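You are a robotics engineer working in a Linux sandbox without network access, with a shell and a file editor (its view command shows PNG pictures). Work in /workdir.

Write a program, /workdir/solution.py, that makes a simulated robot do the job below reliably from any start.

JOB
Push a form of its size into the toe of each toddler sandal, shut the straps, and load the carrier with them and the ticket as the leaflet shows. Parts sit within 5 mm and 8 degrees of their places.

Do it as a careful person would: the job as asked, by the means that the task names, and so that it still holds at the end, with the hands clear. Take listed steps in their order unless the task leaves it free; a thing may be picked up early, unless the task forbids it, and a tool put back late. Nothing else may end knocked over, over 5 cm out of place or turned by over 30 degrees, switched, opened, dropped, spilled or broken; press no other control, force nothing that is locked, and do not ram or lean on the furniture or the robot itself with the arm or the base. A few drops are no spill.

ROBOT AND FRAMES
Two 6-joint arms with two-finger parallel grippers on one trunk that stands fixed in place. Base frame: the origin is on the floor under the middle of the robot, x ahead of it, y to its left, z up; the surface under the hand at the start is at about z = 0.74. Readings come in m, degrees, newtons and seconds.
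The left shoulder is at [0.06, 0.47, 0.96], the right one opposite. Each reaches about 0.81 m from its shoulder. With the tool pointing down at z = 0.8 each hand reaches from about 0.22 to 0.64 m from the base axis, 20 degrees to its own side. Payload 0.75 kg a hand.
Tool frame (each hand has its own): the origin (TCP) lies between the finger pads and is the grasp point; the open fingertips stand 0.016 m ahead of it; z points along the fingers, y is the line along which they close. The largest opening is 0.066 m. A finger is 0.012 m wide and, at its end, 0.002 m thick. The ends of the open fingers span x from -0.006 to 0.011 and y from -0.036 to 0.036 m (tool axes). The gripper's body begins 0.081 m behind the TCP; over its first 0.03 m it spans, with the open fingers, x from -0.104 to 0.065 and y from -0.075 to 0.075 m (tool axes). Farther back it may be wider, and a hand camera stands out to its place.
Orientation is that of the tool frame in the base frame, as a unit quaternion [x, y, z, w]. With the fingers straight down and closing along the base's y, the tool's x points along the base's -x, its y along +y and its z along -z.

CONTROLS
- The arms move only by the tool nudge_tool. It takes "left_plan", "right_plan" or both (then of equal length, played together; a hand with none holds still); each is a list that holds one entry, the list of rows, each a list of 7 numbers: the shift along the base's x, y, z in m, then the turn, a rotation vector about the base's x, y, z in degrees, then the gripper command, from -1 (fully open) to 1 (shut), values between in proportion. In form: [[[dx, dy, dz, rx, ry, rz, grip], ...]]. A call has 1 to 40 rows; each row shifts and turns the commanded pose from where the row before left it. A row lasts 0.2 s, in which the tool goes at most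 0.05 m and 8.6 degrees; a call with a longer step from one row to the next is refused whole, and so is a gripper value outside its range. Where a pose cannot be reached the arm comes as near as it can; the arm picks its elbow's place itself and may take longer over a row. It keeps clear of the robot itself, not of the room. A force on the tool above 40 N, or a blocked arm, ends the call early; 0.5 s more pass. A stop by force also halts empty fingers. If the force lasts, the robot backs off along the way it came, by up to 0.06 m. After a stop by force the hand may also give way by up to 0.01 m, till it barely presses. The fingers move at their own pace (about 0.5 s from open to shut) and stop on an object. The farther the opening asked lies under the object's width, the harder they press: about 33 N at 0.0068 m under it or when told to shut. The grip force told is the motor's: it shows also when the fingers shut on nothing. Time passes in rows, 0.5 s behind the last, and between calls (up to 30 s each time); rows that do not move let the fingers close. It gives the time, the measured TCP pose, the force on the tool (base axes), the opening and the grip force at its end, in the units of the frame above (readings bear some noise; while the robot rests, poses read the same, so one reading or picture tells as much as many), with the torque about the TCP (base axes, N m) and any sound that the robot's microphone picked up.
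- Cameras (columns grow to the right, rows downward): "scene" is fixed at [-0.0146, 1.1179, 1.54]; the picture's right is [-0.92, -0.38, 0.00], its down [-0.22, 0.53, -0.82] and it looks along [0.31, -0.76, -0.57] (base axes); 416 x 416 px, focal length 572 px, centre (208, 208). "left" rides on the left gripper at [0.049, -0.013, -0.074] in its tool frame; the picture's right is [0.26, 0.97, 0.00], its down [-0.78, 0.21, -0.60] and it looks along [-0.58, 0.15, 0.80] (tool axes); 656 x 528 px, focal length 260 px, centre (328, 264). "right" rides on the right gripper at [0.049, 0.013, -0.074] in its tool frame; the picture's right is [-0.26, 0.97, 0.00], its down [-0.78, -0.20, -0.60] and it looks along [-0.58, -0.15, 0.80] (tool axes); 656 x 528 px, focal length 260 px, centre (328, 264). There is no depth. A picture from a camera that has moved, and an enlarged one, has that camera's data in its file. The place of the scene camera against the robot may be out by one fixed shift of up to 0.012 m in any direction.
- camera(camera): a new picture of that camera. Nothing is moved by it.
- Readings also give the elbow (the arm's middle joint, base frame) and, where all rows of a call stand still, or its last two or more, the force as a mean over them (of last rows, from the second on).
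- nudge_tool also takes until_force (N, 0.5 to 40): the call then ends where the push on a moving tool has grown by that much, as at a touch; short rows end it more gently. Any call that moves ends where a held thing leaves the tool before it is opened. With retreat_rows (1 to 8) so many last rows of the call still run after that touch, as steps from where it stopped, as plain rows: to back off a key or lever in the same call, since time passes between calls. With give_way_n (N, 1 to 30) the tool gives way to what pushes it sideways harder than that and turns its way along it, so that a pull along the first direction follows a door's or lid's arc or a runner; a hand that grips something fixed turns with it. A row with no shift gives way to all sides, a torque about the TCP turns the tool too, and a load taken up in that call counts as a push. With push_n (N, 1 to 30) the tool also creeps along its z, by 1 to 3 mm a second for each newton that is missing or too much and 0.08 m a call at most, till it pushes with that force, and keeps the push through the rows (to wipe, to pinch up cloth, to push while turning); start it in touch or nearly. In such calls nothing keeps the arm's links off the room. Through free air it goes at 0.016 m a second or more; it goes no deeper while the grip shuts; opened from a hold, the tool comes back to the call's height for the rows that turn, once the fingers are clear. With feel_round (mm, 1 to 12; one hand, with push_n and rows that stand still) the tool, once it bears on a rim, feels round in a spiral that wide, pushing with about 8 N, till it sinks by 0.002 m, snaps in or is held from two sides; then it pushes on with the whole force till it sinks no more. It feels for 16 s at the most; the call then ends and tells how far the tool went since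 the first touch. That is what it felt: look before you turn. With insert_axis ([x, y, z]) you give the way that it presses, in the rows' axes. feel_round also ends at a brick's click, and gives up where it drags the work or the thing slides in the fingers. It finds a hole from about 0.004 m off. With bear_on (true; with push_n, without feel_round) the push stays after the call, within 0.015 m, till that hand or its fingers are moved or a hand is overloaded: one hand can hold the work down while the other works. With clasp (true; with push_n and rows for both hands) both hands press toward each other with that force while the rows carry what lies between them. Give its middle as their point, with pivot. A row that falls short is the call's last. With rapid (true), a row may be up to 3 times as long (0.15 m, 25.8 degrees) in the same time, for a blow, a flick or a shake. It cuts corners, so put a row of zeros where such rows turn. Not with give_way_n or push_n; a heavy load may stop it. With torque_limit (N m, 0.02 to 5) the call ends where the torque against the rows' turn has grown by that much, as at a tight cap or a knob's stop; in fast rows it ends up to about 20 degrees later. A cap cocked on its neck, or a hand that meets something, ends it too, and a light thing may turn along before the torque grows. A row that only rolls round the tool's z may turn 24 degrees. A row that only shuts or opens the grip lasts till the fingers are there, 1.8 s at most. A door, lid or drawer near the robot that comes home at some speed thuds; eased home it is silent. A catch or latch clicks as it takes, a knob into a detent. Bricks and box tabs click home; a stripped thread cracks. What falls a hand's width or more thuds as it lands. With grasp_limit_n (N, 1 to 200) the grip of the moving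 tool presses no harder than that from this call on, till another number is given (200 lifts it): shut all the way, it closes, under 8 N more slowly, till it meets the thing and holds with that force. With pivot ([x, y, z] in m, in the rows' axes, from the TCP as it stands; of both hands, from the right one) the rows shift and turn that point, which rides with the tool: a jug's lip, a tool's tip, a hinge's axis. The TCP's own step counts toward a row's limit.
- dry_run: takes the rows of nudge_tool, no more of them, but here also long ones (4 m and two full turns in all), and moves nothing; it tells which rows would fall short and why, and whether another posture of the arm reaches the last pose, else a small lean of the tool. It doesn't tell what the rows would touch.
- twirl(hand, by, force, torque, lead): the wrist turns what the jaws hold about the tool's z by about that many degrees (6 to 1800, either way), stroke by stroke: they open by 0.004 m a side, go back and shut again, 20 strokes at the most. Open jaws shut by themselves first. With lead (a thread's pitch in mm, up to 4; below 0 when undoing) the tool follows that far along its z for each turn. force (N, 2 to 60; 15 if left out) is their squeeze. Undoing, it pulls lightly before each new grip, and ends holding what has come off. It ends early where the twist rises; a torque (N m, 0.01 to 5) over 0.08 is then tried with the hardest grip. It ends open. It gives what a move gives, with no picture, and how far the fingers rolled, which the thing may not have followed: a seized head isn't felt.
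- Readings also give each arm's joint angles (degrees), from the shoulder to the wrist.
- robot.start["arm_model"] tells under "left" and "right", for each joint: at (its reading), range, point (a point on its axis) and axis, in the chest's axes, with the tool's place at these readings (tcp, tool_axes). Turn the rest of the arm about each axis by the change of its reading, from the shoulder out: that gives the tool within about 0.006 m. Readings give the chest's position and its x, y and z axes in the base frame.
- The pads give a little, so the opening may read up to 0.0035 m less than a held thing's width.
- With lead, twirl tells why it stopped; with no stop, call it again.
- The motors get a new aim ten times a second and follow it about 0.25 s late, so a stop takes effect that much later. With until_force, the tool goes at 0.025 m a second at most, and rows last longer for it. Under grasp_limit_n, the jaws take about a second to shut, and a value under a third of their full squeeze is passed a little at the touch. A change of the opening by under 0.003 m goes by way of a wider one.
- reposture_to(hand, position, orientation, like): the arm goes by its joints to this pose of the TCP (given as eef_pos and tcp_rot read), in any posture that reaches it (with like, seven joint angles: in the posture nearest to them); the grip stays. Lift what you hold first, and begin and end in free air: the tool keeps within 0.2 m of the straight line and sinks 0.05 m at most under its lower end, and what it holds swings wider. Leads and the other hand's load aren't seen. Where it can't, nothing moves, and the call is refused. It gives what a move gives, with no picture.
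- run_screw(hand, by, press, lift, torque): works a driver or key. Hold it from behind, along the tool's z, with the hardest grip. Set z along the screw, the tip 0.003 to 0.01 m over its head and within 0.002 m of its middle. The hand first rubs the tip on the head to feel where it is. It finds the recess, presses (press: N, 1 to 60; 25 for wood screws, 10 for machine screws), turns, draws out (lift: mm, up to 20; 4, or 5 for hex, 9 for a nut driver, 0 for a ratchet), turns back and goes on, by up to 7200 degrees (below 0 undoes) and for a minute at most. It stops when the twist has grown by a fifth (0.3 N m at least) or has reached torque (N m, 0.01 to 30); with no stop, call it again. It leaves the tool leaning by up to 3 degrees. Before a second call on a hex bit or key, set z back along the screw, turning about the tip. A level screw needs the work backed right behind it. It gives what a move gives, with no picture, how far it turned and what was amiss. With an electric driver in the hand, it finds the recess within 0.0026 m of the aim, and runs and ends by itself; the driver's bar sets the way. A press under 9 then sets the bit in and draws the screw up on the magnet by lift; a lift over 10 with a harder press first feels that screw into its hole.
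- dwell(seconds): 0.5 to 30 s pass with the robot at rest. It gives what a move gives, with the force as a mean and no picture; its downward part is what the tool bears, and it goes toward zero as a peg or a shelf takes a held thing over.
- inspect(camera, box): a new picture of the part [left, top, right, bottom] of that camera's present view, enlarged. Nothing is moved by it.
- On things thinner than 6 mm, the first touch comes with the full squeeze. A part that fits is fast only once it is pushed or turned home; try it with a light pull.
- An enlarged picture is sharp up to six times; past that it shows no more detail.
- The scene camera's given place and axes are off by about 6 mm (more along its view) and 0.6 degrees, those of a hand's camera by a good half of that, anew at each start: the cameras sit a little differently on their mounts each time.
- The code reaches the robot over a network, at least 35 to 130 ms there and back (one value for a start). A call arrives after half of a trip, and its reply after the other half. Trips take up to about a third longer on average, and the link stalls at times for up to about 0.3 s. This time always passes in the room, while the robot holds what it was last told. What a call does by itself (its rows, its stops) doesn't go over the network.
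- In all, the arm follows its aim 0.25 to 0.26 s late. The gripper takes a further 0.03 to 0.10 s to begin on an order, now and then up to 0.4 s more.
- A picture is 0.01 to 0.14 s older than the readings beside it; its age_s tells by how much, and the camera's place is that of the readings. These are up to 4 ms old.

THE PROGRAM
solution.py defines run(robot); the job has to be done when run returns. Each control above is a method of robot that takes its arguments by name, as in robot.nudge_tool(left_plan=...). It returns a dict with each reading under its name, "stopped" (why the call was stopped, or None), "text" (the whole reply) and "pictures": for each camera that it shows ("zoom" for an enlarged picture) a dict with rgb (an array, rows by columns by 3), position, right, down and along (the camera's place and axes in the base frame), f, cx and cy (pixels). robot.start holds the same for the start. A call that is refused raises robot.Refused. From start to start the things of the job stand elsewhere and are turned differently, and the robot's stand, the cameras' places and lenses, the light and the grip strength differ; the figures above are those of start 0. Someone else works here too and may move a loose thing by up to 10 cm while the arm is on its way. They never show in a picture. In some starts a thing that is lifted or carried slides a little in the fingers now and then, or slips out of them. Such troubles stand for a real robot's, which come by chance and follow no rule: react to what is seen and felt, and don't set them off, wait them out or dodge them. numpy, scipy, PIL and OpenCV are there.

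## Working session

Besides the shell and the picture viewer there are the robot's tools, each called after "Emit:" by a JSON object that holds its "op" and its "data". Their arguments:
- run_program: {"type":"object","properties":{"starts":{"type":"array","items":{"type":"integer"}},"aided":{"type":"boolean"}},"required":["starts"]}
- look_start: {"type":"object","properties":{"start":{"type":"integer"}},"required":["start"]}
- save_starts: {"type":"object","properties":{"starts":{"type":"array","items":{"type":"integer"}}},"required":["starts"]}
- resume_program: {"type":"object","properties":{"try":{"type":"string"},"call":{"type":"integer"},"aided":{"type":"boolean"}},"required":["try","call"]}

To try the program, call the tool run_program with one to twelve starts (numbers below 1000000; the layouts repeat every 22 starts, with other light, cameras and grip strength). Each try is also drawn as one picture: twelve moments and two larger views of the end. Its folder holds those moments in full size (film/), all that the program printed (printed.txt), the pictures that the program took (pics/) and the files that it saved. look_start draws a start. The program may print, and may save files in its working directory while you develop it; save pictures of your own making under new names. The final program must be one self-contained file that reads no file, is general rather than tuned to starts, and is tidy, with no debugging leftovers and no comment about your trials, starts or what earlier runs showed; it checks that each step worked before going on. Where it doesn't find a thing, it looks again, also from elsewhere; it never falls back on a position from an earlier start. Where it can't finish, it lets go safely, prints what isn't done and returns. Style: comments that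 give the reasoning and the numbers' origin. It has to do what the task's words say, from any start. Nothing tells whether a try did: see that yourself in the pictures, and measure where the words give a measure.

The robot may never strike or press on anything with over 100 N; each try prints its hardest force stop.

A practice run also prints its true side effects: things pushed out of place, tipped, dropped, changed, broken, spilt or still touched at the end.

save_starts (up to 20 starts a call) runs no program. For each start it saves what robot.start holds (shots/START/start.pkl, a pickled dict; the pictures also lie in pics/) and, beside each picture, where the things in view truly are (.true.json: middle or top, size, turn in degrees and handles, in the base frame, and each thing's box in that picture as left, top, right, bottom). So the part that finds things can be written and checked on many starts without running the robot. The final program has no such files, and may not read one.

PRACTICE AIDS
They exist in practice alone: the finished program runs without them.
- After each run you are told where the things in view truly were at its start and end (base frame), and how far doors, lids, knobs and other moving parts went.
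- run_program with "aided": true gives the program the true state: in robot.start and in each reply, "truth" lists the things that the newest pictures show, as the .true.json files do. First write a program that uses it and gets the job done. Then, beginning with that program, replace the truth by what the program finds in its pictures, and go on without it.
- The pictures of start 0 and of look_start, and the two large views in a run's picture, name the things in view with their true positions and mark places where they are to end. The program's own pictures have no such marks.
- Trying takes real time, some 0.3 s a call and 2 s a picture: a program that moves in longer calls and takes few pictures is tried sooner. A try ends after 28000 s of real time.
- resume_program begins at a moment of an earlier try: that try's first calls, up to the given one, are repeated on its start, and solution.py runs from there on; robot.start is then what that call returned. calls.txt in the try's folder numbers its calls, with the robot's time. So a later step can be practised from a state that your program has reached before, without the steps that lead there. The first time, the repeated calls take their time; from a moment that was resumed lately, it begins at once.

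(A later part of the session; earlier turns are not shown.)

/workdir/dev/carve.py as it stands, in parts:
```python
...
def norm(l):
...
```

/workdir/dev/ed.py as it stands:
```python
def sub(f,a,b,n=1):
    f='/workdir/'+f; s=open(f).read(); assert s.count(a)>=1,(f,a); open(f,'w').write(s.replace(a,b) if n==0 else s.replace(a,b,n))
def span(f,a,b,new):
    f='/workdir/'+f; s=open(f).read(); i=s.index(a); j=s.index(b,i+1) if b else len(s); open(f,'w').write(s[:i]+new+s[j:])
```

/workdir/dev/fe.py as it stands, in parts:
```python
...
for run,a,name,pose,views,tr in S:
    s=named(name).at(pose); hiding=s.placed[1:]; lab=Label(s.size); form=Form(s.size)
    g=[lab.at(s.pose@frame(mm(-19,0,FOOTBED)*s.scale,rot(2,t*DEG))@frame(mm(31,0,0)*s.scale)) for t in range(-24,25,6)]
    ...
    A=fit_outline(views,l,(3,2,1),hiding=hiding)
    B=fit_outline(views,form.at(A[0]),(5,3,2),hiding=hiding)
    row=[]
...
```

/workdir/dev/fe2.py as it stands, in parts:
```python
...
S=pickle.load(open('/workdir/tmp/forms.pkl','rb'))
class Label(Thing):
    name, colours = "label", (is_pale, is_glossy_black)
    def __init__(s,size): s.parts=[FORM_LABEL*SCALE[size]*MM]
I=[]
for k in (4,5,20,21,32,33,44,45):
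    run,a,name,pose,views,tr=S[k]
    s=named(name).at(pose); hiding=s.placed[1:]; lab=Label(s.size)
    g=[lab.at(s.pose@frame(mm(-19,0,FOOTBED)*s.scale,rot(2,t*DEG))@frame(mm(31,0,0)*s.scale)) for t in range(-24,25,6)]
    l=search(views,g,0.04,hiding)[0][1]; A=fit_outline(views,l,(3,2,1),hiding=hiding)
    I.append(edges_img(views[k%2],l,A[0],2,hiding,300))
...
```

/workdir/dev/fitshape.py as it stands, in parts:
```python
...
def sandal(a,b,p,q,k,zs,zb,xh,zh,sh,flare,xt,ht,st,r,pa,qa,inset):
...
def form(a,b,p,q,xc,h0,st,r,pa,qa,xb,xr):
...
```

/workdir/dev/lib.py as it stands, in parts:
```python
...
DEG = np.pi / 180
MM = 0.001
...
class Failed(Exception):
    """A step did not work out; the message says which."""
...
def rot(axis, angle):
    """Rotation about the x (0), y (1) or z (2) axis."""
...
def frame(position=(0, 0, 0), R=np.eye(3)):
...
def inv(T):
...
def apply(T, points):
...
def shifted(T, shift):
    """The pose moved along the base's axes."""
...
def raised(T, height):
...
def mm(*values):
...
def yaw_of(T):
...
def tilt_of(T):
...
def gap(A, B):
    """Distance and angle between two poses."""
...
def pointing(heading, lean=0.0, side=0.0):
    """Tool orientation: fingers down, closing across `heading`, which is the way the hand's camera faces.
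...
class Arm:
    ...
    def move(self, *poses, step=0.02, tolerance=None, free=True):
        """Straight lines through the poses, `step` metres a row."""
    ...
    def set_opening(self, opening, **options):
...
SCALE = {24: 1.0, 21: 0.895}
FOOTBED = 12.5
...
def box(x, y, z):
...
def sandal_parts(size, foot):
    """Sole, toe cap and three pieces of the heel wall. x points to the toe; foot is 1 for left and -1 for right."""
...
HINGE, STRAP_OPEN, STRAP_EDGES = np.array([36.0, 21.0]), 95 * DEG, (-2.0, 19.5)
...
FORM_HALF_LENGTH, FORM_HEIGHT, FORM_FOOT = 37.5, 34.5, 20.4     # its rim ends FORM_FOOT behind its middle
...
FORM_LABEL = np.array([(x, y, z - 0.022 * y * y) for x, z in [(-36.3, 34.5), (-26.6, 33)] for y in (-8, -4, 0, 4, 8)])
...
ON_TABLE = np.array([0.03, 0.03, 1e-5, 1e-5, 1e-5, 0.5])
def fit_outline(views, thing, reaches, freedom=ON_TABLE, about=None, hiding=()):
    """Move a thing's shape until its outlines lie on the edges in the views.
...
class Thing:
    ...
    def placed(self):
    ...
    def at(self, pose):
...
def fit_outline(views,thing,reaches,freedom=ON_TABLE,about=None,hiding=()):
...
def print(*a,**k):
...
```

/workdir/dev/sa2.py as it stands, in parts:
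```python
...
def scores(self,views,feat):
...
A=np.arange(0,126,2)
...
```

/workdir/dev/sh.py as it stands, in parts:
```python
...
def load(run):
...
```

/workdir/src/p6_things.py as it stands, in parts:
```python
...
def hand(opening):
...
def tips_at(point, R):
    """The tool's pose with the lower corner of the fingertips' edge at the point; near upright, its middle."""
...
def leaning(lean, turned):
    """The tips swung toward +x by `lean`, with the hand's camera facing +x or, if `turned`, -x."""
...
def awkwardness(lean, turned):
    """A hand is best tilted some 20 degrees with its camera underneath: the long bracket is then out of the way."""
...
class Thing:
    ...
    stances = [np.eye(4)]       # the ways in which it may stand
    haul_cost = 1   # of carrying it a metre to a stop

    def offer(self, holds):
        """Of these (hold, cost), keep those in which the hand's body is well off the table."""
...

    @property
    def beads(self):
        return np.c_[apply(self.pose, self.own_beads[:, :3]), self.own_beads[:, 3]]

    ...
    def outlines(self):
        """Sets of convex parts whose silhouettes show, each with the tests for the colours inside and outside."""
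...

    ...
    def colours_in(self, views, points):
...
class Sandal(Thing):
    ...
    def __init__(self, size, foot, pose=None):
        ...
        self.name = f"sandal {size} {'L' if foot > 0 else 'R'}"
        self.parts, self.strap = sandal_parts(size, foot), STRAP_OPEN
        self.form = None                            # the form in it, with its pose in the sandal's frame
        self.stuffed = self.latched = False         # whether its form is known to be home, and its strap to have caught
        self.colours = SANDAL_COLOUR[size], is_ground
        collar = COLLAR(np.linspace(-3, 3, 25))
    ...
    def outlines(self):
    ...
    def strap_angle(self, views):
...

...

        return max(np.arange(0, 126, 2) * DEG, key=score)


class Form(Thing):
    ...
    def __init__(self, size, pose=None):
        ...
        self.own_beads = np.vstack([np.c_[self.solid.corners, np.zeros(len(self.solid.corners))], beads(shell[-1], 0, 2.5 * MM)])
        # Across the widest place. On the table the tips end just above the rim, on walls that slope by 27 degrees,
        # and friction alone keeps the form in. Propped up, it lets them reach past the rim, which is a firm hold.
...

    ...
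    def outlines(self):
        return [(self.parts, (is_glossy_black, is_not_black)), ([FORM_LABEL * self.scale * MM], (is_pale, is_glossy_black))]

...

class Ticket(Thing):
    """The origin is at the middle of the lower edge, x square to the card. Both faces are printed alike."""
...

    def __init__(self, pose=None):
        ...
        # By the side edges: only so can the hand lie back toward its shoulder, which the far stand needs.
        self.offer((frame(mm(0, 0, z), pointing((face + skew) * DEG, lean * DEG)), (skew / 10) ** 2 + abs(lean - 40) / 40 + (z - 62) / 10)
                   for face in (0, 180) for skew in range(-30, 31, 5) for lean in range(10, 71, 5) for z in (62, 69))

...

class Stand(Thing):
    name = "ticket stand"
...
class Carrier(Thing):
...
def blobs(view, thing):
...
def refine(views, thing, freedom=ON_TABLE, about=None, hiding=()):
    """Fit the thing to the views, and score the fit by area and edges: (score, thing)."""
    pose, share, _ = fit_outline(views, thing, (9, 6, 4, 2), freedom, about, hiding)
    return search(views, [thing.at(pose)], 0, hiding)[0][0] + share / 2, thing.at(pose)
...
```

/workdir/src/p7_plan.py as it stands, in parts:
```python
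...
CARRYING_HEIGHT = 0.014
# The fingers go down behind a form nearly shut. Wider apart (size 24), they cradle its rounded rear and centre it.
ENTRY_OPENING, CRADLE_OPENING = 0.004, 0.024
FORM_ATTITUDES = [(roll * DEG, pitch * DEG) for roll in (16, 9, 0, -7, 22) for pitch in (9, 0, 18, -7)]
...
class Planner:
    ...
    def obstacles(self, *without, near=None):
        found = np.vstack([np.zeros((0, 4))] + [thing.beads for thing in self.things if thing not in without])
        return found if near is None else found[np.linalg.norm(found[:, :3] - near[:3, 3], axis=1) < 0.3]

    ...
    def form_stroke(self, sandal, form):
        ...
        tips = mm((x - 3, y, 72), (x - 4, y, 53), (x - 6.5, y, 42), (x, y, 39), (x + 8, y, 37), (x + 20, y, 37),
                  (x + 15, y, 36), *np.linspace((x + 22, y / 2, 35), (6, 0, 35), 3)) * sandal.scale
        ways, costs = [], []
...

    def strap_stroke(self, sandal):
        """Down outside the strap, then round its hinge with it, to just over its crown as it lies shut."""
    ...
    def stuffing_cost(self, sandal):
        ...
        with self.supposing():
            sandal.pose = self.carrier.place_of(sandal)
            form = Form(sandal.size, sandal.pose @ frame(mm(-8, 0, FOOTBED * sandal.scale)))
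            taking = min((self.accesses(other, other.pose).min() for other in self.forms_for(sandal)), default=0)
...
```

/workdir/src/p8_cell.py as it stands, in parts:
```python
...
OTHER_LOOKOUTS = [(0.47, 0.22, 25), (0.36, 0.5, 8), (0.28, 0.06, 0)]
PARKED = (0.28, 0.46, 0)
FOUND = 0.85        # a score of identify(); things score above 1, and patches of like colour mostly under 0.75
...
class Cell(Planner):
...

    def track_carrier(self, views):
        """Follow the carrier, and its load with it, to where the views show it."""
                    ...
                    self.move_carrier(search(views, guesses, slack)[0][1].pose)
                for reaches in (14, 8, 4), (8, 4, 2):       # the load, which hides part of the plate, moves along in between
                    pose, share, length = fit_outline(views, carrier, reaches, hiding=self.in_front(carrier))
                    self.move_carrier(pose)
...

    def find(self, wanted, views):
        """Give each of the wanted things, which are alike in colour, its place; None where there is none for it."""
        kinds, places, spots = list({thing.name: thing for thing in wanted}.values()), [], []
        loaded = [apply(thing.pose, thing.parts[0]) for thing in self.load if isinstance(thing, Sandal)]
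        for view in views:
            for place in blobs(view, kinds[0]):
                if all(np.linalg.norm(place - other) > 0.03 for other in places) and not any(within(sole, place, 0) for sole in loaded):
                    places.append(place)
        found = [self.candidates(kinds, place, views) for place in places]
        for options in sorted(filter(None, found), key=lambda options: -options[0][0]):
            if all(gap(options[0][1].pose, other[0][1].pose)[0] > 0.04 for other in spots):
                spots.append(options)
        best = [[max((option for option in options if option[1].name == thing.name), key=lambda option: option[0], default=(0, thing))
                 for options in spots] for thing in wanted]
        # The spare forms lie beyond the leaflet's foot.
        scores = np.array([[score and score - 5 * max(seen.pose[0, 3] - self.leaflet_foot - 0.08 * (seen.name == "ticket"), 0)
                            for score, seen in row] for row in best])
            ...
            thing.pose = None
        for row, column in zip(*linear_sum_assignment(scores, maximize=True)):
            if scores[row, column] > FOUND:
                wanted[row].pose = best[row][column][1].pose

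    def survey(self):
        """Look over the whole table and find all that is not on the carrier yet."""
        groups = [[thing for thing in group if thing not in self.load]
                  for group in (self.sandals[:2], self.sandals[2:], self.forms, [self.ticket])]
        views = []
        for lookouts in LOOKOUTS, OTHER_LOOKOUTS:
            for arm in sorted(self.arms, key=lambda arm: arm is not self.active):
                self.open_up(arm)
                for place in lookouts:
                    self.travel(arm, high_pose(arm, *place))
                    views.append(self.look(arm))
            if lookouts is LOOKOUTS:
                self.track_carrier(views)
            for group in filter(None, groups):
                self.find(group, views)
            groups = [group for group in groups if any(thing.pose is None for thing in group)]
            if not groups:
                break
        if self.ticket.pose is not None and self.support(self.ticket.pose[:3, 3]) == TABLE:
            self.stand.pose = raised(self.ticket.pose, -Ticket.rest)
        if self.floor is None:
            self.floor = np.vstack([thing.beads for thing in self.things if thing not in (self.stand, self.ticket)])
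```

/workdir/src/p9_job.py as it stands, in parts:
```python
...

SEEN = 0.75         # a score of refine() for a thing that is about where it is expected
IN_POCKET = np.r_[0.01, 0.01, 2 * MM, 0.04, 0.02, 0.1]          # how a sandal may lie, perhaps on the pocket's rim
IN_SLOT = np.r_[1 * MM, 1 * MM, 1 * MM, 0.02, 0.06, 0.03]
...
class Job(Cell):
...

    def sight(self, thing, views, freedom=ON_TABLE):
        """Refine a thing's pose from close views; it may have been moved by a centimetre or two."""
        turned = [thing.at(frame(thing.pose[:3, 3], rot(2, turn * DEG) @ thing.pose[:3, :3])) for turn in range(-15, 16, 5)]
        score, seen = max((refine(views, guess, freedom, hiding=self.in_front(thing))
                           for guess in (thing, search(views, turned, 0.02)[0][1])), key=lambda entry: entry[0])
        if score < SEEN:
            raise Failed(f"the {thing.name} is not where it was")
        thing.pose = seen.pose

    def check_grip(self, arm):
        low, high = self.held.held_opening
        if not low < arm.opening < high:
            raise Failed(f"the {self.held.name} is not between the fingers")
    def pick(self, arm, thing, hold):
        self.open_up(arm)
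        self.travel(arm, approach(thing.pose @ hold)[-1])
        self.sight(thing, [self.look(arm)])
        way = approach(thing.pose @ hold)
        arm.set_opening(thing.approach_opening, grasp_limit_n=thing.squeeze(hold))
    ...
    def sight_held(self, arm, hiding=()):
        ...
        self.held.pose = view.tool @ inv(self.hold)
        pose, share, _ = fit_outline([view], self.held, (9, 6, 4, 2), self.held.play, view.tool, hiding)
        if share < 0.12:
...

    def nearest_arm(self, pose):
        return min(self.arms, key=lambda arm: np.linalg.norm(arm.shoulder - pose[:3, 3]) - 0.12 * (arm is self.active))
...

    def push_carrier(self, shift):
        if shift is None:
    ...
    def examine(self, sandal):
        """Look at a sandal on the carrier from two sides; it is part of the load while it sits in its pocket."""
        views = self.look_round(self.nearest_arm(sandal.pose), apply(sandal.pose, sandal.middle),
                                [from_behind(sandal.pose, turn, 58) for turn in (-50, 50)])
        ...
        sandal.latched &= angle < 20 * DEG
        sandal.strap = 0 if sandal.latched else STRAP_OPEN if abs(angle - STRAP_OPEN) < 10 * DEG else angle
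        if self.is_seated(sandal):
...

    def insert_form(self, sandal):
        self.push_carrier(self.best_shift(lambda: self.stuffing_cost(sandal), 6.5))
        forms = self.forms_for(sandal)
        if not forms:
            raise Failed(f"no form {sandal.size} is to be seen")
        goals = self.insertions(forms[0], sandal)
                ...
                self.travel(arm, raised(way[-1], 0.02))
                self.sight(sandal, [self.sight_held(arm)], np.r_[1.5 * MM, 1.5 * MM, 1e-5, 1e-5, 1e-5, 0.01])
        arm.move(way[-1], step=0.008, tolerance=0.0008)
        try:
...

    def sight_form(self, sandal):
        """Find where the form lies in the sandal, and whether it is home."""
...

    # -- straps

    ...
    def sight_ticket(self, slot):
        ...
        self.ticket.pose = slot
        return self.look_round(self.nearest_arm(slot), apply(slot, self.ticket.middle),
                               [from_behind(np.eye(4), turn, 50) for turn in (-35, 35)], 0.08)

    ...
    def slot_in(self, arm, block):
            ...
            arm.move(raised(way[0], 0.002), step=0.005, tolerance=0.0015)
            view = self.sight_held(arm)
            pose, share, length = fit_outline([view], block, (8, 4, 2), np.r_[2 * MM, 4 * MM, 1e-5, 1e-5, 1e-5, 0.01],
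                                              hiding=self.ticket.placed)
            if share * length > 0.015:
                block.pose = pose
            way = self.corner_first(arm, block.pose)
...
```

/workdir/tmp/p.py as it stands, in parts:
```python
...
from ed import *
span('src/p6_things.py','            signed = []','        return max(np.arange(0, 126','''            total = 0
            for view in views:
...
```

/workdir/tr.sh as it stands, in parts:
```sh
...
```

View /workdir/tmp/m.png

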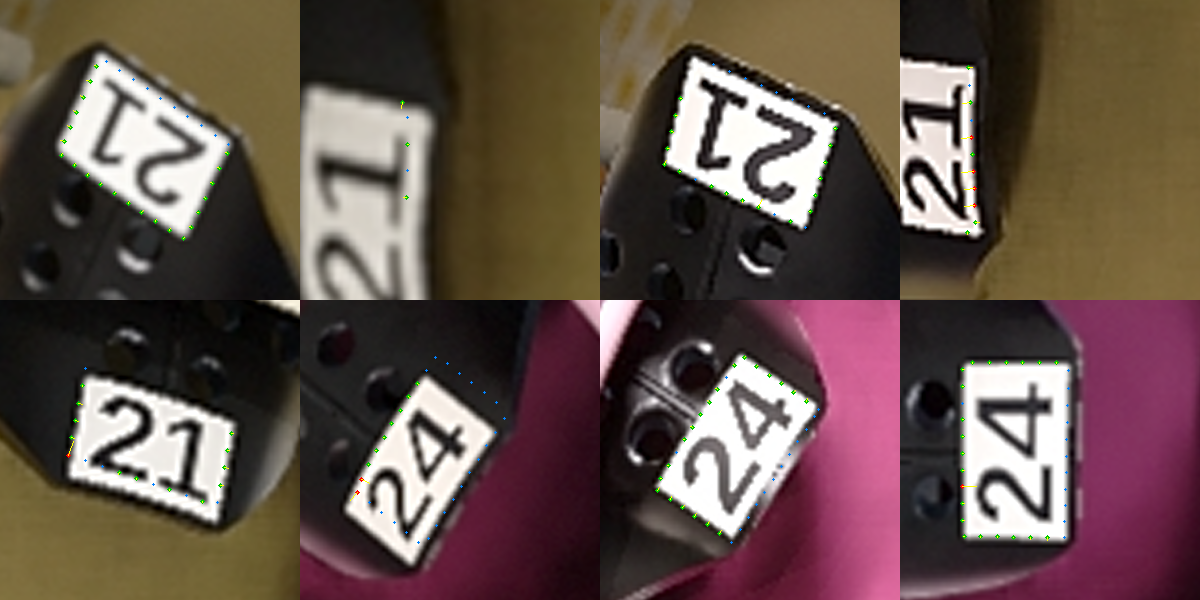

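```bash
cd /workdir/dev; export OMP_NUM_THREADS=1; python3 - <<'E'
from ed import *
sub('dev/fe.py',"hiding=s.placed[1:]","hiding=s.placed[5:]")
sub('dev/fe.py',"B=fit_outline(views,form.at(A[0]),(5,3,2),hiding=hiding)","B=fit_outline(views,l,(2,1,.7),np.r_[.01,.01,.001,1e-5,1e-5,.3],hiding=hiding)")
sub('dev/fe.py',"sc<.3","sc<.38 or len(sys.argv)>1")
E
python3 fe.py; grep -n "def find_edges" -A32 ../src/p3_view.py
```

```text
049 12 62 21 L true -10.1 -5.5   0 | sc 0.50 shA 0.25 shB 0.25 | 61.8 36.8  24.0| 63.8 34.2  19.2| 63.3 35.8  22.4
049 12 64 21 L true  35.7 -3.1   9 | sc 0.55 shA 0.32 shB 0.21 | 15.6 35.5  15.0| 17.1 31.8  10.7| 16.4 34.4  12.9
049 12 84 21 R true  -8.1  1.2  -6 | sc 0.54 shA 0.20 shB 0.15 | 61.3 24.7  18.0| 62.0 23.5  18.8| 61.3 26.3  20.6
049 12 86 21 R true  33.8 -1.9  -8 | sc 0.51 shA 0.25 shB 0.25 | 18.5 32.1  26.0| 18.0 32.7  26.1| 18.0 32.5  25.7
049 12 88 21 R true  33.9 -1.6  -8 | sc 0.57 shA 0.38 shB 0.35 | 19.5 27.3  20.0| 20.0 25.0  17.9| 19.3 28.5  20.0
30 med [ 0.3  0.4  0.5  0.2 -0.   0.1  0.2  0.1  0.3] sd [0.4 1.7 2.2 0.5 0.4 0.6 0.5 0.4 0.8] max [61.8 36.8 24.  63.8 34.2 19.2 63.3 35.8 22.4]
31 med [ 0.5 -0.4  0.   0.5  0.1  0.6  0.4 -0.2  0. ] sd [0.3 1.3 3.  0.4 1.  2.  0.3 0.8 0.8] max [19.5 35.5 26.  20.  32.7 26.1 19.3 34.4 25.7]
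63:def find_edges(view, pixels, normals, reach, inside, outside):
64-    """Along each normal, the strongest change of colour with `inside` colour before and `outside` colour after it.
65-
66-    Returns the offsets in pixels and which of them were found.
67-    """
68-    steps = np.arange(-round(reach) - 3.5, round(reach) + 3.6, 0.5)
69-    colours = sample(view.image, pixels[:, None] + steps[:, None] * normals[:, None])
70-    change = colours[:, 9:-5] - colours[:, 5:-9]
71-    # Changes of hue count more than those of brightness, which shadows cause too.
72-    strength = np.sqrt(np.sum(change ** 2, axis=-1) + 12 * np.var(change, axis=-1))
73-    score = np.nan_to_num(strength * (inside(colours[:, :-14]) & outside(colours[:, 14:])))
74-    best = np.clip(score.argmax(axis=1), 1, score.shape[1] - 2)
75-    before, peak, after = (strength[np.arange(len(best)), best + k] for k in (-1, 0, 1))
76-    offsets = steps[7:-7][best] + 0.25 * np.clip((before - after) / np.minimum(before - 2 * peak + after, -1e-6), -2, 2)
77-    found = (score.max(axis=1) > 0.1) & (peak >= before) & (peak >= after) & np.isfinite(offsets)
78-    return offsets, found
79-
80-
81-# ---------------------------------------------------------------- the carrier
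82-
83-# The carrier's frame: origin on the table under its middle, x toward the toes, y toward pocket 24 L.
84-PLATE_HALF, PLATE_CORNER, PLATE_TOP = np.array([0.108, 0.21]), 0.012, 0.012
85-
86-
87-def plate_outline():
88-    quarter = np.linspace(0, np.pi / 2, 8)
89-    arcs = [(PLATE_HALF - PLATE_CORNER) * sign + PLATE_CORNER * np.c_[np.cos(quarter + k * np.pi / 2),
90-                                                                      np.sin(quarter + k * np.pi / 2)]
91-            for k, sign in enumerate([(1, 1), (-1, 1), (-1, -1), (1, -1)])]
92-    points = resample(np.vstack(arcs), 0.005)
93-    along = unit(np.roll(points, -1, axis=0) - np.roll(points, 1, axis=0))
94-    return at_height(points, 0), at_height(along, 0), at_height(along[:, ::-1] * (1, -1), 0)
95-
```

```bash
cd /workdir; export OMP_NUM_THREADS=1; python3 - <<'E'
import sys; sys.path.insert(0,'dev')
from ed import *
T='src/p6_things.py'; P='src/p7_plan.py'; C='src/p8_cell.py'; J='src/p9_job.py'
# label
sub(T,'''    haul_cost = 1   # of carrying it a metre to a stop
''','''    haul_cost = 1   # of carrying it a metre to a stop
    reaches = 9, 6, 4, 2        # how far (mm) its edges are sought in the rounds of a fit
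''')
sub(T,"fit_outline(views, thing, (9, 6, 4, 2), freedom, about, hiding)","fit_outline(views, thing, thing.reaches, freedom, about, hiding)")
sub(J,"fit_outline([view], self.held, (9, 6, 4, 2), self.held.play","fit_outline([view], self.held, self.held.reaches, self.held.play")
sub(T,'''class Ticket(Thing):''','''class Label(Thing):
    """The size label on a form's lip, in the form's frame. It is all that shows well of a form in the toe."""
    name, colours, reaches = "label", (is_pale, is_glossy_black), (2, 1, 0.7)

    def __init__(self, size):
        self.parts = [FORM_LABEL * SCALE[size] * MM]


class Ticket(Thing):''')
sub(T,'''        return [(self.parts, (is_glossy_black, is_not_black)), ([FORM_LABEL * self.scale * MM], (is_pale, is_glossy_black))]''',
'''        return [(self.parts, (is_glossy_black, is_not_black))] + Label(self.size).outlines''')
span(T,"        # Across the widest place.","    @property\n    def outlines(self):\n        return [(self.parts, (is_glossy",'''        # Across the widest place. On the table the tips end just above the rim, on walls that slope by 27 degrees;
        # friction alone keeps the form in, and only if the hand leans so that the pads' corners bite.
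        # Propped up, it lets them reach past the rim, which is a firm hold.
        leans = [(2, lean, max(30 - abs(lean), 0) / 8) for lean in range(-45, 46, 5) if abs(lean) >= 15]
        leans += [(-4.5, lean, 0) for lean in range(-45, 21, 5)]
        self.offer((tips_at(mm(-4 * self.scale, 0, z), leaning(lean * DEG, turned)), awkwardness(lean * DEG, turned) + doubt)
                   for z, lean, doubt in leans for turned in (0, 1) if awkwardness(lean * DEG, turned) < 1.05)

''')
# ticket
span(T,"        self.offer((frame(mm(0, 0, z), pointing((face","class Stand(Thing):",'''        # Where it has to come at a skew, it reaches as far past the middle as the farther edge lies.
        self.offer((frame(mm(0, 0, z), pointing((face + skew) * DEG, lean * DEG)) @ frame(mm(0, 0, max(27 * np.sin(abs(skew) * DEG) - 3, 0))),
                    (skew / 10) ** 2 + abs(lean - 40) / 40 + (z - 62) / 10)
                   for face in (0, 180) for skew in range(-30, 31, 5) for lean in range(10, 71, 5) for z in (62, 69))

    def evidence(self, views):
        """Blue shows round its foot: the stand, or the carrier."""
        colours = self.colours_in(views, box((-20, 20), (-35, 35), [0]) * MM)
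        return 0.5 * is_plate(colours).mean() - 0.1 if len(colours) else 0


''')
# strap
sub(T,'''        self.parts, self.strap = sandal_parts(size, foot), STRAP_OPEN
''','''        self.parts, self.strap = sandal_parts(size, foot), STRAP_OPEN
        # On the carrier, the open strap of a right sandal leans on the left one.
        self.strap_rest, self.strap_stop = (STRAP_OPEN, 125 * DEG) if foot > 0 else (92 * DEG, 96 * DEG)
''')
sub(T,"max(np.arange(0, 126, 2) * DEG, key=score)","max(np.arange(0, self.strap_stop + DEG, 2 * DEG), key=score)")
sub(J,"STRAP_OPEN if abs(angle - STRAP_OPEN) < 10 * DEG else angle","sandal.strap_rest if abs(angle - sandal.strap_rest) < 10 * DEG else angle")
# obstacles
sub(P,'''        found = np.vstack([np.zeros((0, 4))] + [thing.beads for thing in self.things if thing not in without])
''','''        """Beads of the things. Those off the carrier were mostly seen only from afar, so they are given 4 mm more."""
        found = np.vstack([np.zeros((0, 4))] + [thing.beads + (0, 0, 0, 4 * MM * (thing not in self.load + [self.carrier]))
                                                for thing in self.things if thing not in without])
''')
sub(P,'''            sandal.pose = self.carrier.place_of(sandal)
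''','''            sandal.pose, sandal.strap = self.carrier.place_of(sandal), sandal.strap_rest
            self.load.append(sandal)
''')
sub(P,"ENTRY_OPENING, CRADLE_OPENING = 0.004, 0.024","ENTRY_OPENING, CRADLE_OPENING = 0.004, 0.015")
sub(P,"Wider apart (size 24), they cradle its rounded rear and centre it.","Wider apart (size 24), they keep its rear square.")
sub(P,"(x + 15, y, 36), *np.linspace((x + 22, y / 2, 35), (6, 0, 35), 3))","(x + 15, y, 37), *np.linspace((x + 22, y, 37), (6, 0, 37), 3))")
sub(P,'''    def strap_stroke(self, sandal):''','''    def side_stroke(self, sandal, form, side):
        """Down beside the lip of a form that lies askew in the toe, on its left (side 1) or its right (-1)."""
        x, y, _ = apply(inv(sandal.pose) @ form.pose, mm(6 - FORM_HALF_LENGTH, 0, 0) * sandal.scale)
        orientations = slants(range(0, 360, 30), range(-20, 41, 10), range(-30, 31, 10))
        ways, costs = zip(*(tip_ways(sandal.pose, mm((0, side * out, 75), (0, side * out, 55), (0, side * out, 38)) * sandal.scale + (x, y, 0),
                                     orientations) for out in (20, 25)))
        return self.stroke(np.concatenate(ways), np.concatenate(costs), 0, np.vstack([form.beads, self.obstacles(near=sandal.pose)]))

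    def strap_stroke(self, sandal):''')
span(J,"    def sight(self, thing","    def check_grip",'''    def sight(self, thing, views, freedom=ON_TABLE):
        """Refine a thing's pose from close views; it may have been moved by a centimetre or two. Returns by how much."""
        turned = [thing.at(frame(thing.pose[:3, 3], rot(2, turn * DEG) @ thing.pose[:3, :3])) for turn in range(-15, 16, 5)]
        score, seen = max((refine(views, guess, freedom, hiding=self.in_front(thing))
                           for guess in (thing, search(views, turned, 0.02)[0][1])), key=lambda entry: entry[0])
        moved = np.dot(gap(seen.pose, thing.pose), (1, thing.radius))
        if score < (CONFIRMED if moved < 0.005 else SEEN):
            raise Failed(f"the {thing.name} is not where it was")
        thing.pose = seen.pose
        return moved

''')
sub(J,"SEEN = 0.75         # a score of refine() for a thing that is about where it is expected\n","SEEN, CONFIRMED = 0.75, 0.45    # scores of refine() for a thing about, and just, where it is expected\n")
sub(J,'''        self.travel(arm, approach(thing.pose @ hold)[-1])
        self.sight(thing, [self.look(arm)])
        way''','''        for last in False, False, True:         # what has been moved may still be moving
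            self.travel(arm, approach(thing.pose @ hold)[-1])
            if self.sight(thing, [self.look(arm)]) < 0.006:
                break
            if last or self.accesses(thing, thing.pose, np.all(thing.holds == hold, axis=(1, 2)))[self.arms.index(arm)].min() > 8:
                raise Failed(f"the {thing.name} has been moved")
        way''')
sub(J,'''                self.sight(sandal, [self.sight_held(arm)], np.r_[1.5 * MM, 1.5 * MM, 1e-5, 1e-5, 1e-5, 0.01])
''','''                view = self.sight_held(arm)
                seen = refine([view], sandal, np.r_[1.5 * MM, 1.5 * MM, 1e-5, 1e-5, 1e-5, 0.01], hiding=self.in_front(sandal))
                if seen[0] > SEEN:      # the form may hide most of it
                    sandal.pose = seen[1].pose
''')
sub(J,'''    def insert_form(self, sandal):
''','''    def insert_form(self, sandal):
        lost = [form for form in self.forms if form.size == sandal.size and form.pose is None]
        if lost and self.sight_form(sandal, lost[0]):       # it has dropped just where it was to go
            return self.forms.remove(lost[0])
''')
span(J,"    def sight_form(self, sandal):","    # -- straps",'''    def sight_form(self, sandal, form):
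        """Look for the form's label in the sandal; note where the form lies and whether it is home. Returns if it is there."""
        views = self.look_round(self.nearest_arm(sandal.pose), apply(sandal.pose, sandal.middle),
                                [from_behind(sandal.pose, turn, 72) for turn in (-50, 50)], 0.1)
        self.sight(sandal, views, np.r_[0.01, 0.01, 1e-5, 1e-5, 1e-5, 0.05])
        label, strap = Label(sandal.size), sandal.placed[len(sandal.parts):]
        guesses = [[label.at(sandal.pose @ frame(mm(x, 0, FOOTBED) * sandal.scale, rot(2, turn * DEG)) @ frame(-label.middle * (1, 1, 0)))
                    for turn in range(-24, 25, 6)] for x in (-45, -22, 1)]
        score, label = max((refine(views, search(views, near, 0.014, strap)[0][1], hiding=strap) for near in guesses),
                           key=lambda entry: entry[0])
        if score > LABEL_SEEN:
            sandal.form = form.at(inv(sandal.pose) @ label.pose)
            off = inv(sandal.form_home) @ label.pose
            sandal.stuffed = off[0, 3] > -1.5 * MM and abs(off[1, 3]) < 4.2 * MM and abs(yaw_of(off)) < 6 * DEG
        return score > LABEL_SEEN

    def push_form(self, sandal):
        for beyond in 0.004, 0.005, 0.006, None:     # the sandal first gives way in its pocket
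            if not self.sight_form(sandal, sandal.form):
                self.forms.append(sandal.form)
                sandal.form = None
                raise Failed(f"no form lies upright in the {sandal.name}")
            if sandal.stuffed or not beyond:
                return
            form = sandal.form.at(sandal.pose @ sandal.form.pose)
            off = inv(sandal.form_home) @ form.pose
            if off[0, 3] > -4 * MM and abs(yaw_of(off)) > 6 * DEG or off[0, 3] > -1.5 * MM:
                self.straighten(sandal, form)
            else:
                self.shove(sandal, form, beyond)

    def shove(self, sandal, form, beyond):
        opening, ahead = CRADLE_OPENING * sandal.scale, sandal.pose[:3, 0]
        _, arm, way = self.form_stroke(sandal, form)
        if arm is None:
            raise Failed(f"no hand can push the {form.name}")
        end = shifted(first_touch(hand(opening), way[-1], ahead, form.at(sandal.form_home).beads), beyond * ahead)
        self.open_up(arm)
        arm.set_opening(ENTRY_OPENING)
        self.travel(arm, way[0])
        arm.move(way[1], step=0.006, tolerance=0.0013)
        arm.move(*way[2:7], step=0.003, free=False)
        arm.set_opening(opening)        # opened against the form, the fingers would flick it
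        arm.move(*way[7:-1], end, step=0.004, free=False)
        arm.move(shifted(end, -0.012 * ahead), raised(shifted(end, -0.016 * ahead), 0.035), step=0.008)

    def straighten(self, sandal, form):
        """Swing the form's rear about its nose, to where its offset and its turn use like shares of what is allowed."""
        nose = mm(FORM_HALF_LENGTH, 0, 0) * sandal.scale
        place = apply(sandal.form.pose, nose)
        turn = place[1] / (nose[0] + 5 * MM / (8 * DEG))
        side = np.sign(turn - yaw_of(sandal.form.pose))
        _, arm, way = self.side_stroke(sandal, form, side)
        if arm is None:
            raise Failed(f"no hand can straighten the {form.name}")
        across = -side * sandal.pose[:3, 1]
        end = first_touch(hand(0), way[-1], across, form.at(sandal.pose @ frame(place, rot(2, turn)) @ frame(-nose)).beads)
        self.open_up(arm)
        arm.set_opening(0)
        self.travel(arm, way[0])
        arm.move(way[1], step=0.006, tolerance=0.001)
        arm.move(way[2], end, step=0.003, free=False)
        arm.move(way[2], way[0], step=0.006)

''')
sub(J,"IN_POCKET =","LABEL_SEEN = 0.5\nIN_POCKET =")
# survey
span(C,"    def find(self, wanted, views):","        best = [[max(",'''    def find(self, wanted, views):
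        """Give each of the wanted things, which are alike in colour, its place; None where there is none for it.

        Returns the places that deserve a closer look.
        """
        kinds, places, spots = list({thing.name: thing for thing in wanted}.values()), [], []
        loaded = [apply(thing.pose, thing.parts[0]) for thing in self.load if isinstance(thing, Sandal)]
        for view in views:
            for place in blobs(view, kinds[0]):
                if all(np.linalg.norm(place - other) > 0.03 for other in places) and not any(within(sole, place, 0) for sole in loaded):
                    places.append(place)
        found = [self.candidates(kinds, place, views) for place in places]
        for options in sorted(filter(None, found), key=lambda options: -options[0][0]):
            if all(gap(options[0][1].pose, other[0][1].pose)[0] > 0.04 for other in spots):
                spots.append(options)
''')
span(C,"        for row, column in zip(*linear_sum","        if self.ticket.pose is not None and self.support",'''        for row, column in zip(*linear_sum_assignment(scores, maximize=True)):
            if scores[row, column] > FOUND:
                wanted[row].pose = best[row][column][1].pose
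        lacking = any(thing.pose is None for thing in wanted)
        return [apply(seen.pose, seen.middle) for (score, seen), *_ in spots if seen.pose[0, 3] < self.leaflet_foot + 0.1
                and (lacking and 0.4 < score < FOUND + 0.15 or score > FOUND and tilt_of(seen.pose) > 40 * DEG)][:3]

    def nearest_arm(self, point):
        return min(self.arms, key=lambda arm: np.linalg.norm(arm.shoulder - point) - 0.12 * (arm is self.active))

    def check_carrier(self, arm):
        self.track_carrier(self.look_round(arm, self.carrier.pose[:3, 3], [(0.3, 0, -1)]))

    def survey(self):
        """Look over the whole table and find all that is not on the carrier yet."""
        groups = [[thing for thing in group if thing not in self.load]
                  for group in (self.sandals[:2], self.sandals[2:], self.forms, [self.ticket])]
        views = []
        for lookouts in LOOKOUTS, OTHER_LOOKOUTS:
            for arm in sorted(self.arms, key=lambda arm: arm is not self.active):
                self.open_up(arm)
                for place in lookouts:
                    self.travel(arm, high_pose(arm, *place))
                    views.append(self.look(arm))
            if lookouts is LOOKOUTS:
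                self.track_carrier(views, (14, 8))
                self.check_carrier(self.nearest_arm(self.carrier.pose[:3, 3]))
            for group in filter(None, groups):
                if doubtful := self.find(group, views):
                    for place in doubtful:
                        with contextlib.suppress(Failed):
                            views += self.look_round(self.nearest_arm(place), place, SIDE_BY_SIDE, group[0].radius + 0.05)
                    self.find(group, views)
            groups = [group for group in groups if any(thing.pose is None for thing in group)]
            if not groups:
                break
''')
span(J,"    def nearest_arm(self, pose):","    def push_carrier","")
sub(J,"self.nearest_arm(sandal.pose)","self.nearest_arm(sandal.pose[:3, 3])",0)
sub(J,'''self.look_round(self.nearest_arm(slot), apply(slot, self.ticket.middle),
                               [from_behind(np.eye(4), turn, 50) for turn in (-35, 35)], 0.08)''','''self.look_round(self.nearest_arm(slot[:3, 3]), apply(slot, self.ticket.middle), SIDE_BY_SIDE, 0.08)''')
sub(C,"PARKED =","SIDE_BY_SIDE = [(0.53, -0.37, -0.77), (0.53, 0.37, -0.77)]      # lines of sight: 35 degrees to each side, 50 down\nPARKED =")
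sub(C,"def track_carrier(self, views):","def track_carrier(self, views, reaches=(8, 4, 2)):")
sub(C,'''                for reaches in (14, 8, 4), (8, 4, 2):       # the load, which hides part of the plate, moves along in between
                    pose, share, length = fit_outline(views, carrier, reaches, hiding''','''                for rounds in (14, 8, 4), reaches:       # the load, which hides part of the plate, moves along in between
                    pose, share, length = fit_outline(views, carrier, rounds, hiding''')
E
grep -n "def fit_plate" -B22 -A28 src/p3_view.py | sed -n 1,20p; ./tr.sh 049_start45 | grep "track_carrier<survey"; ./tr.sh 049_start12 | grep "track_carrier<survey"; grep -h "track_carrier" runs/049*/trace.txt | awk '{print $4,$(NF-2),$NF}' | sort -k2 -n | awk '$2<0.6' | tr '\n' ';'
```

```text
104-
105-
106-def brightness(colours):
107-    return colours.mean(axis=-1)
108-
109-
110-def rough_carrier_pose(view):
111-    """The carrier from the largest blue patch; None unless all of it is in the picture."""
112-    smooth = cv2.GaussianBlur(view.image, (0, 0), 1.2)
113-    blue = (is_plate(smooth) & (brightness(smooth) > 0.22)).astype(np.uint8)
114-    outlines, _ = cv2.findContours(cv2.morphologyEx(blue, cv2.MORPH_OPEN, np.ones((5, 5), np.uint8)),
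115-                                   cv2.RETR_EXTERNAL, cv2.CHAIN_APPROX_NONE)
116-    if not outlines:
117-        return None
118-    outline = view.on_plane(max(outlines, key=cv2.contourArea)[:, 0] + 0.5, TABLE + PLATE_TOP)
119-    (x, y), sides, angle = cv2.minAreaRect(outline[:, :2].astype(np.float32))
120-    # Before calibration the camera's tilt can stretch the plate by about a fifth.
121-    if np.abs(np.sort(sides) / (2 * PLATE_HALF) - 1).max() > 0.25:
122-        return None
123-    return flat(x, y, (angle + (90 if sides[0] > sides[1] else 0)) * DEG)
 229/ 45 fit track_carrier<survey carrier d (0 -5.1 0 y0.0 p0.0 r0) share 0.57 len 2.02
 229/ 45 fit track_carrier<survey carrier d (0 -9.8 0 y0.0 p0.0 r0) share 0.59 len 1.97
 268/ 57 fit track_carrier<survey carrier d (1.2 -16.5 0 y0.2.0) share 0.89 len 1.89
 679/114 fit track_carrier<survey carrier d (0.3 -1.8 0 y-0.1) share 0.81 len 1.76
 679/114 fit track_carrier<survey carrier d (-1.0 -0.9 0 y-0.1) share 0.56 len 1.69
 710/126 fit track_carrier<survey carrier d (-0.9 -4.4 0 y-0.1) share 0.46 len 1.72
 710/126 fit track_carrier<survey carrier d (-4.6 2.3 0 y-0.6) share 0.42 len 1.46
 710/126 fit track_carrier<survey carrier d (-5.1 2.7 0 y-0.7) share 0.41 len 1.48
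 710/126 fit track_carrier<survey carrier d (-3.9 -0.9 0 y3.0 p0.0 r0) share 0.09 len 0.74
 726/132 fit track_carrier<survey carrier d (-1.0 -0.8 0 y-0.1) share 0.46 len 1.72
 726/132 fit track_carrier<survey carrier d (-4.6 1.7 0 y-0.7) share 0.42 len 1.47
 726/132 fit track_carrier<survey carrier d (-5.2 3.6 0 y-0.7) share 0.42 len 1.46
 726/132 fit track_carrier<survey carrier d (-2.9 -4.2 0 y2.9 p0.0 r0) share 0.08 len 0.77
 742/138 fit track_carrier<survey carrier d (-1.1 -3.9 0 y-0.1) share 0.46 len 1.73
 742/138 fit track_carrier<survey carrier d (-4.5 1.3 0 y-0.6) share 0.43 len 1.46
 742/138 fit track_carrier<survey carrier d (-5.2 2.8 0 y-0.7) share 0.43 len 1.44
 742/138 fit track_carrier<survey carrier d (-2.7 -4.7 0 y2.8 p0.0 r0) share 0.09 len 0.76
 405/ 74 fit track_carrier<survey carrier d (-0.2 1.1 0 y0.0) share 0.85 len 2.06
 563/100 fit track_carrier<survey carrier d (-1.7 1.6 0 y0) share 0.84 len 1.93
carrier 0.02 1.56;carrier 0.08 0.77;carrier 0.09 0.74;carrier 0.09 0.76;carrier 0.12 1.40;carrier 0.41 1.48;carrier 0.42 1.46;carrier 0.42 1.46;carrier 0.42 1.47;carrier 0.43 1.44;carrier 0.43 1.46;carrier 0.46 1.72;carrier 0.46 1.72;carrier 0.46 1.73;track_carrier<examine 0.47 1.30;track_carrier<check_carrier 0.49 0.83;track_carrier<check_carrier 0.50 0.83;track_carrier<examine 0.52 1.26;track_carrier<examine 0.53 1.35;carrier 0.56 1.69;track_carrier<check_carrier 0.57 0.73;track_carrier<survey 0.57 2.02;track_carrier<examine 0.58 1.40;track_carrier<check_carrier 0.59 0.75;track_carrier<survey 0.59 1.97;
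```

```bash
cd /workdir; grep -E "^ *(1[789][0-9]|69[0-9]|7[01][0-9])/" runs/049_start45/trace.txt | grep -E "push_carrier|track" | cut -c1-140; cd dev; export OMP_NUM_THREADS=1; python3 - <<'E'
from off import *
D=pickle.load(open('/workdir/runs/049_start45/log.pkl','rb'))
for i in (35,36,37,38,45,57,107,112,121,126):
    print(i,D['log'][i]['tag'],D['log'][i]['white'],[(t['centre'],t['yaw']) for t in D['log'][i]['truth'] or [] if 'carrier' in t['name']])
E
python3 sh.py 049_start45 3 0.7 37 121 122 124
```

```text
 177/ 36    fit track_carrier<examine carrier d (-0.5 0.4 0.0 | y-0.2 p-0.0 r-0.0) share 0.93 len 1.80
 177/ 36    fit track_carrier<examine carrier d (0.0 -0.0 0.0 | y0.0 p-0.0 r-0.0) share 0.91 len 1.69
 177/ 36 push_carrier [ 0. 50.  0.]
 185/ 36    lag push_carrier<insert_form [ 2.9 -6.5  0.9] [ 0.1 -0.5 -0.4] op 0.0647
 186/ 36    lag push_carrier<insert_form [ 2.9 -7.4  0.9] [-0.  -0.5 -0.4] op 0.0647
 190/ 37    fit track_carrier<check_carrier carrier d (0.9 -0.6 0.0 | y-0.6 p-0.0 r-0.0) share 0.59 len 0.75
 190/ 37    fit track_carrier<check_carrier carrier d (0.0 -0.9 0.0 | y0.0 p-0.0 r-0.0) share 0.57 len 0.73
 710/126    fit track_carrier<survey carrier d (-0.9 -4.4 0.0 | y-0.1 p-0.0 r-0.0) share 0.46 len 1.72
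 710/126    fit track_carrier<survey carrier d (-4.6 2.3 0.0 | y-0.6 p0.0 r0.0) share 0.42 len 1.46
 710/126    fit track_carrier<survey carrier d (-5.1 2.7 0.0 | y-0.7 p0.0 r0.0) share 0.41 len 1.48
 710/126    fit track_carrier<survey carrier d (-3.9 -0.9 0.0 | y3.0 p0.0 r-0.0) share 0.09 len 0.74
35 examine<seat [230.  227.  227.5] [([0.585, 0.023, 0.754], -87.0)]
36 examine<seat [231. 228. 228.] [([0.585, 0.023, 0.754], -87.0)]
37 check_carrier<push_carrier [213. 209. 210.] [([0.585, 0.039, 0.754], -88.0)]
38 pick<fetch [231.5 228.5 228. ] [([0.585, 0.039, 0.754], -88.0)]
45 survey<recover [214.5 210.  211.5] [([0.585, 0.039, 0.754], -88.0)]
57 survey<recover [233.5 230.  229.5] [([0.586, 0.04, 0.754], -88.0)]
107 sight_ticket<examine_ticket [209.5 203.5 204. ] [([0.59, -0.01, 0.754], -88.0)]
112 survey<recover [232.5 229.  228. ] [([0.59, -0.01, 0.754], -88.0)]
121 survey<recover [208. 203. 204.] [([0.59, -0.01, 0.754], -88.0)]
126 survey<recover [232. 229. 228.] [([0.59, -0.01, 0.754], -88.0)]
049_start45 4 of 139
```

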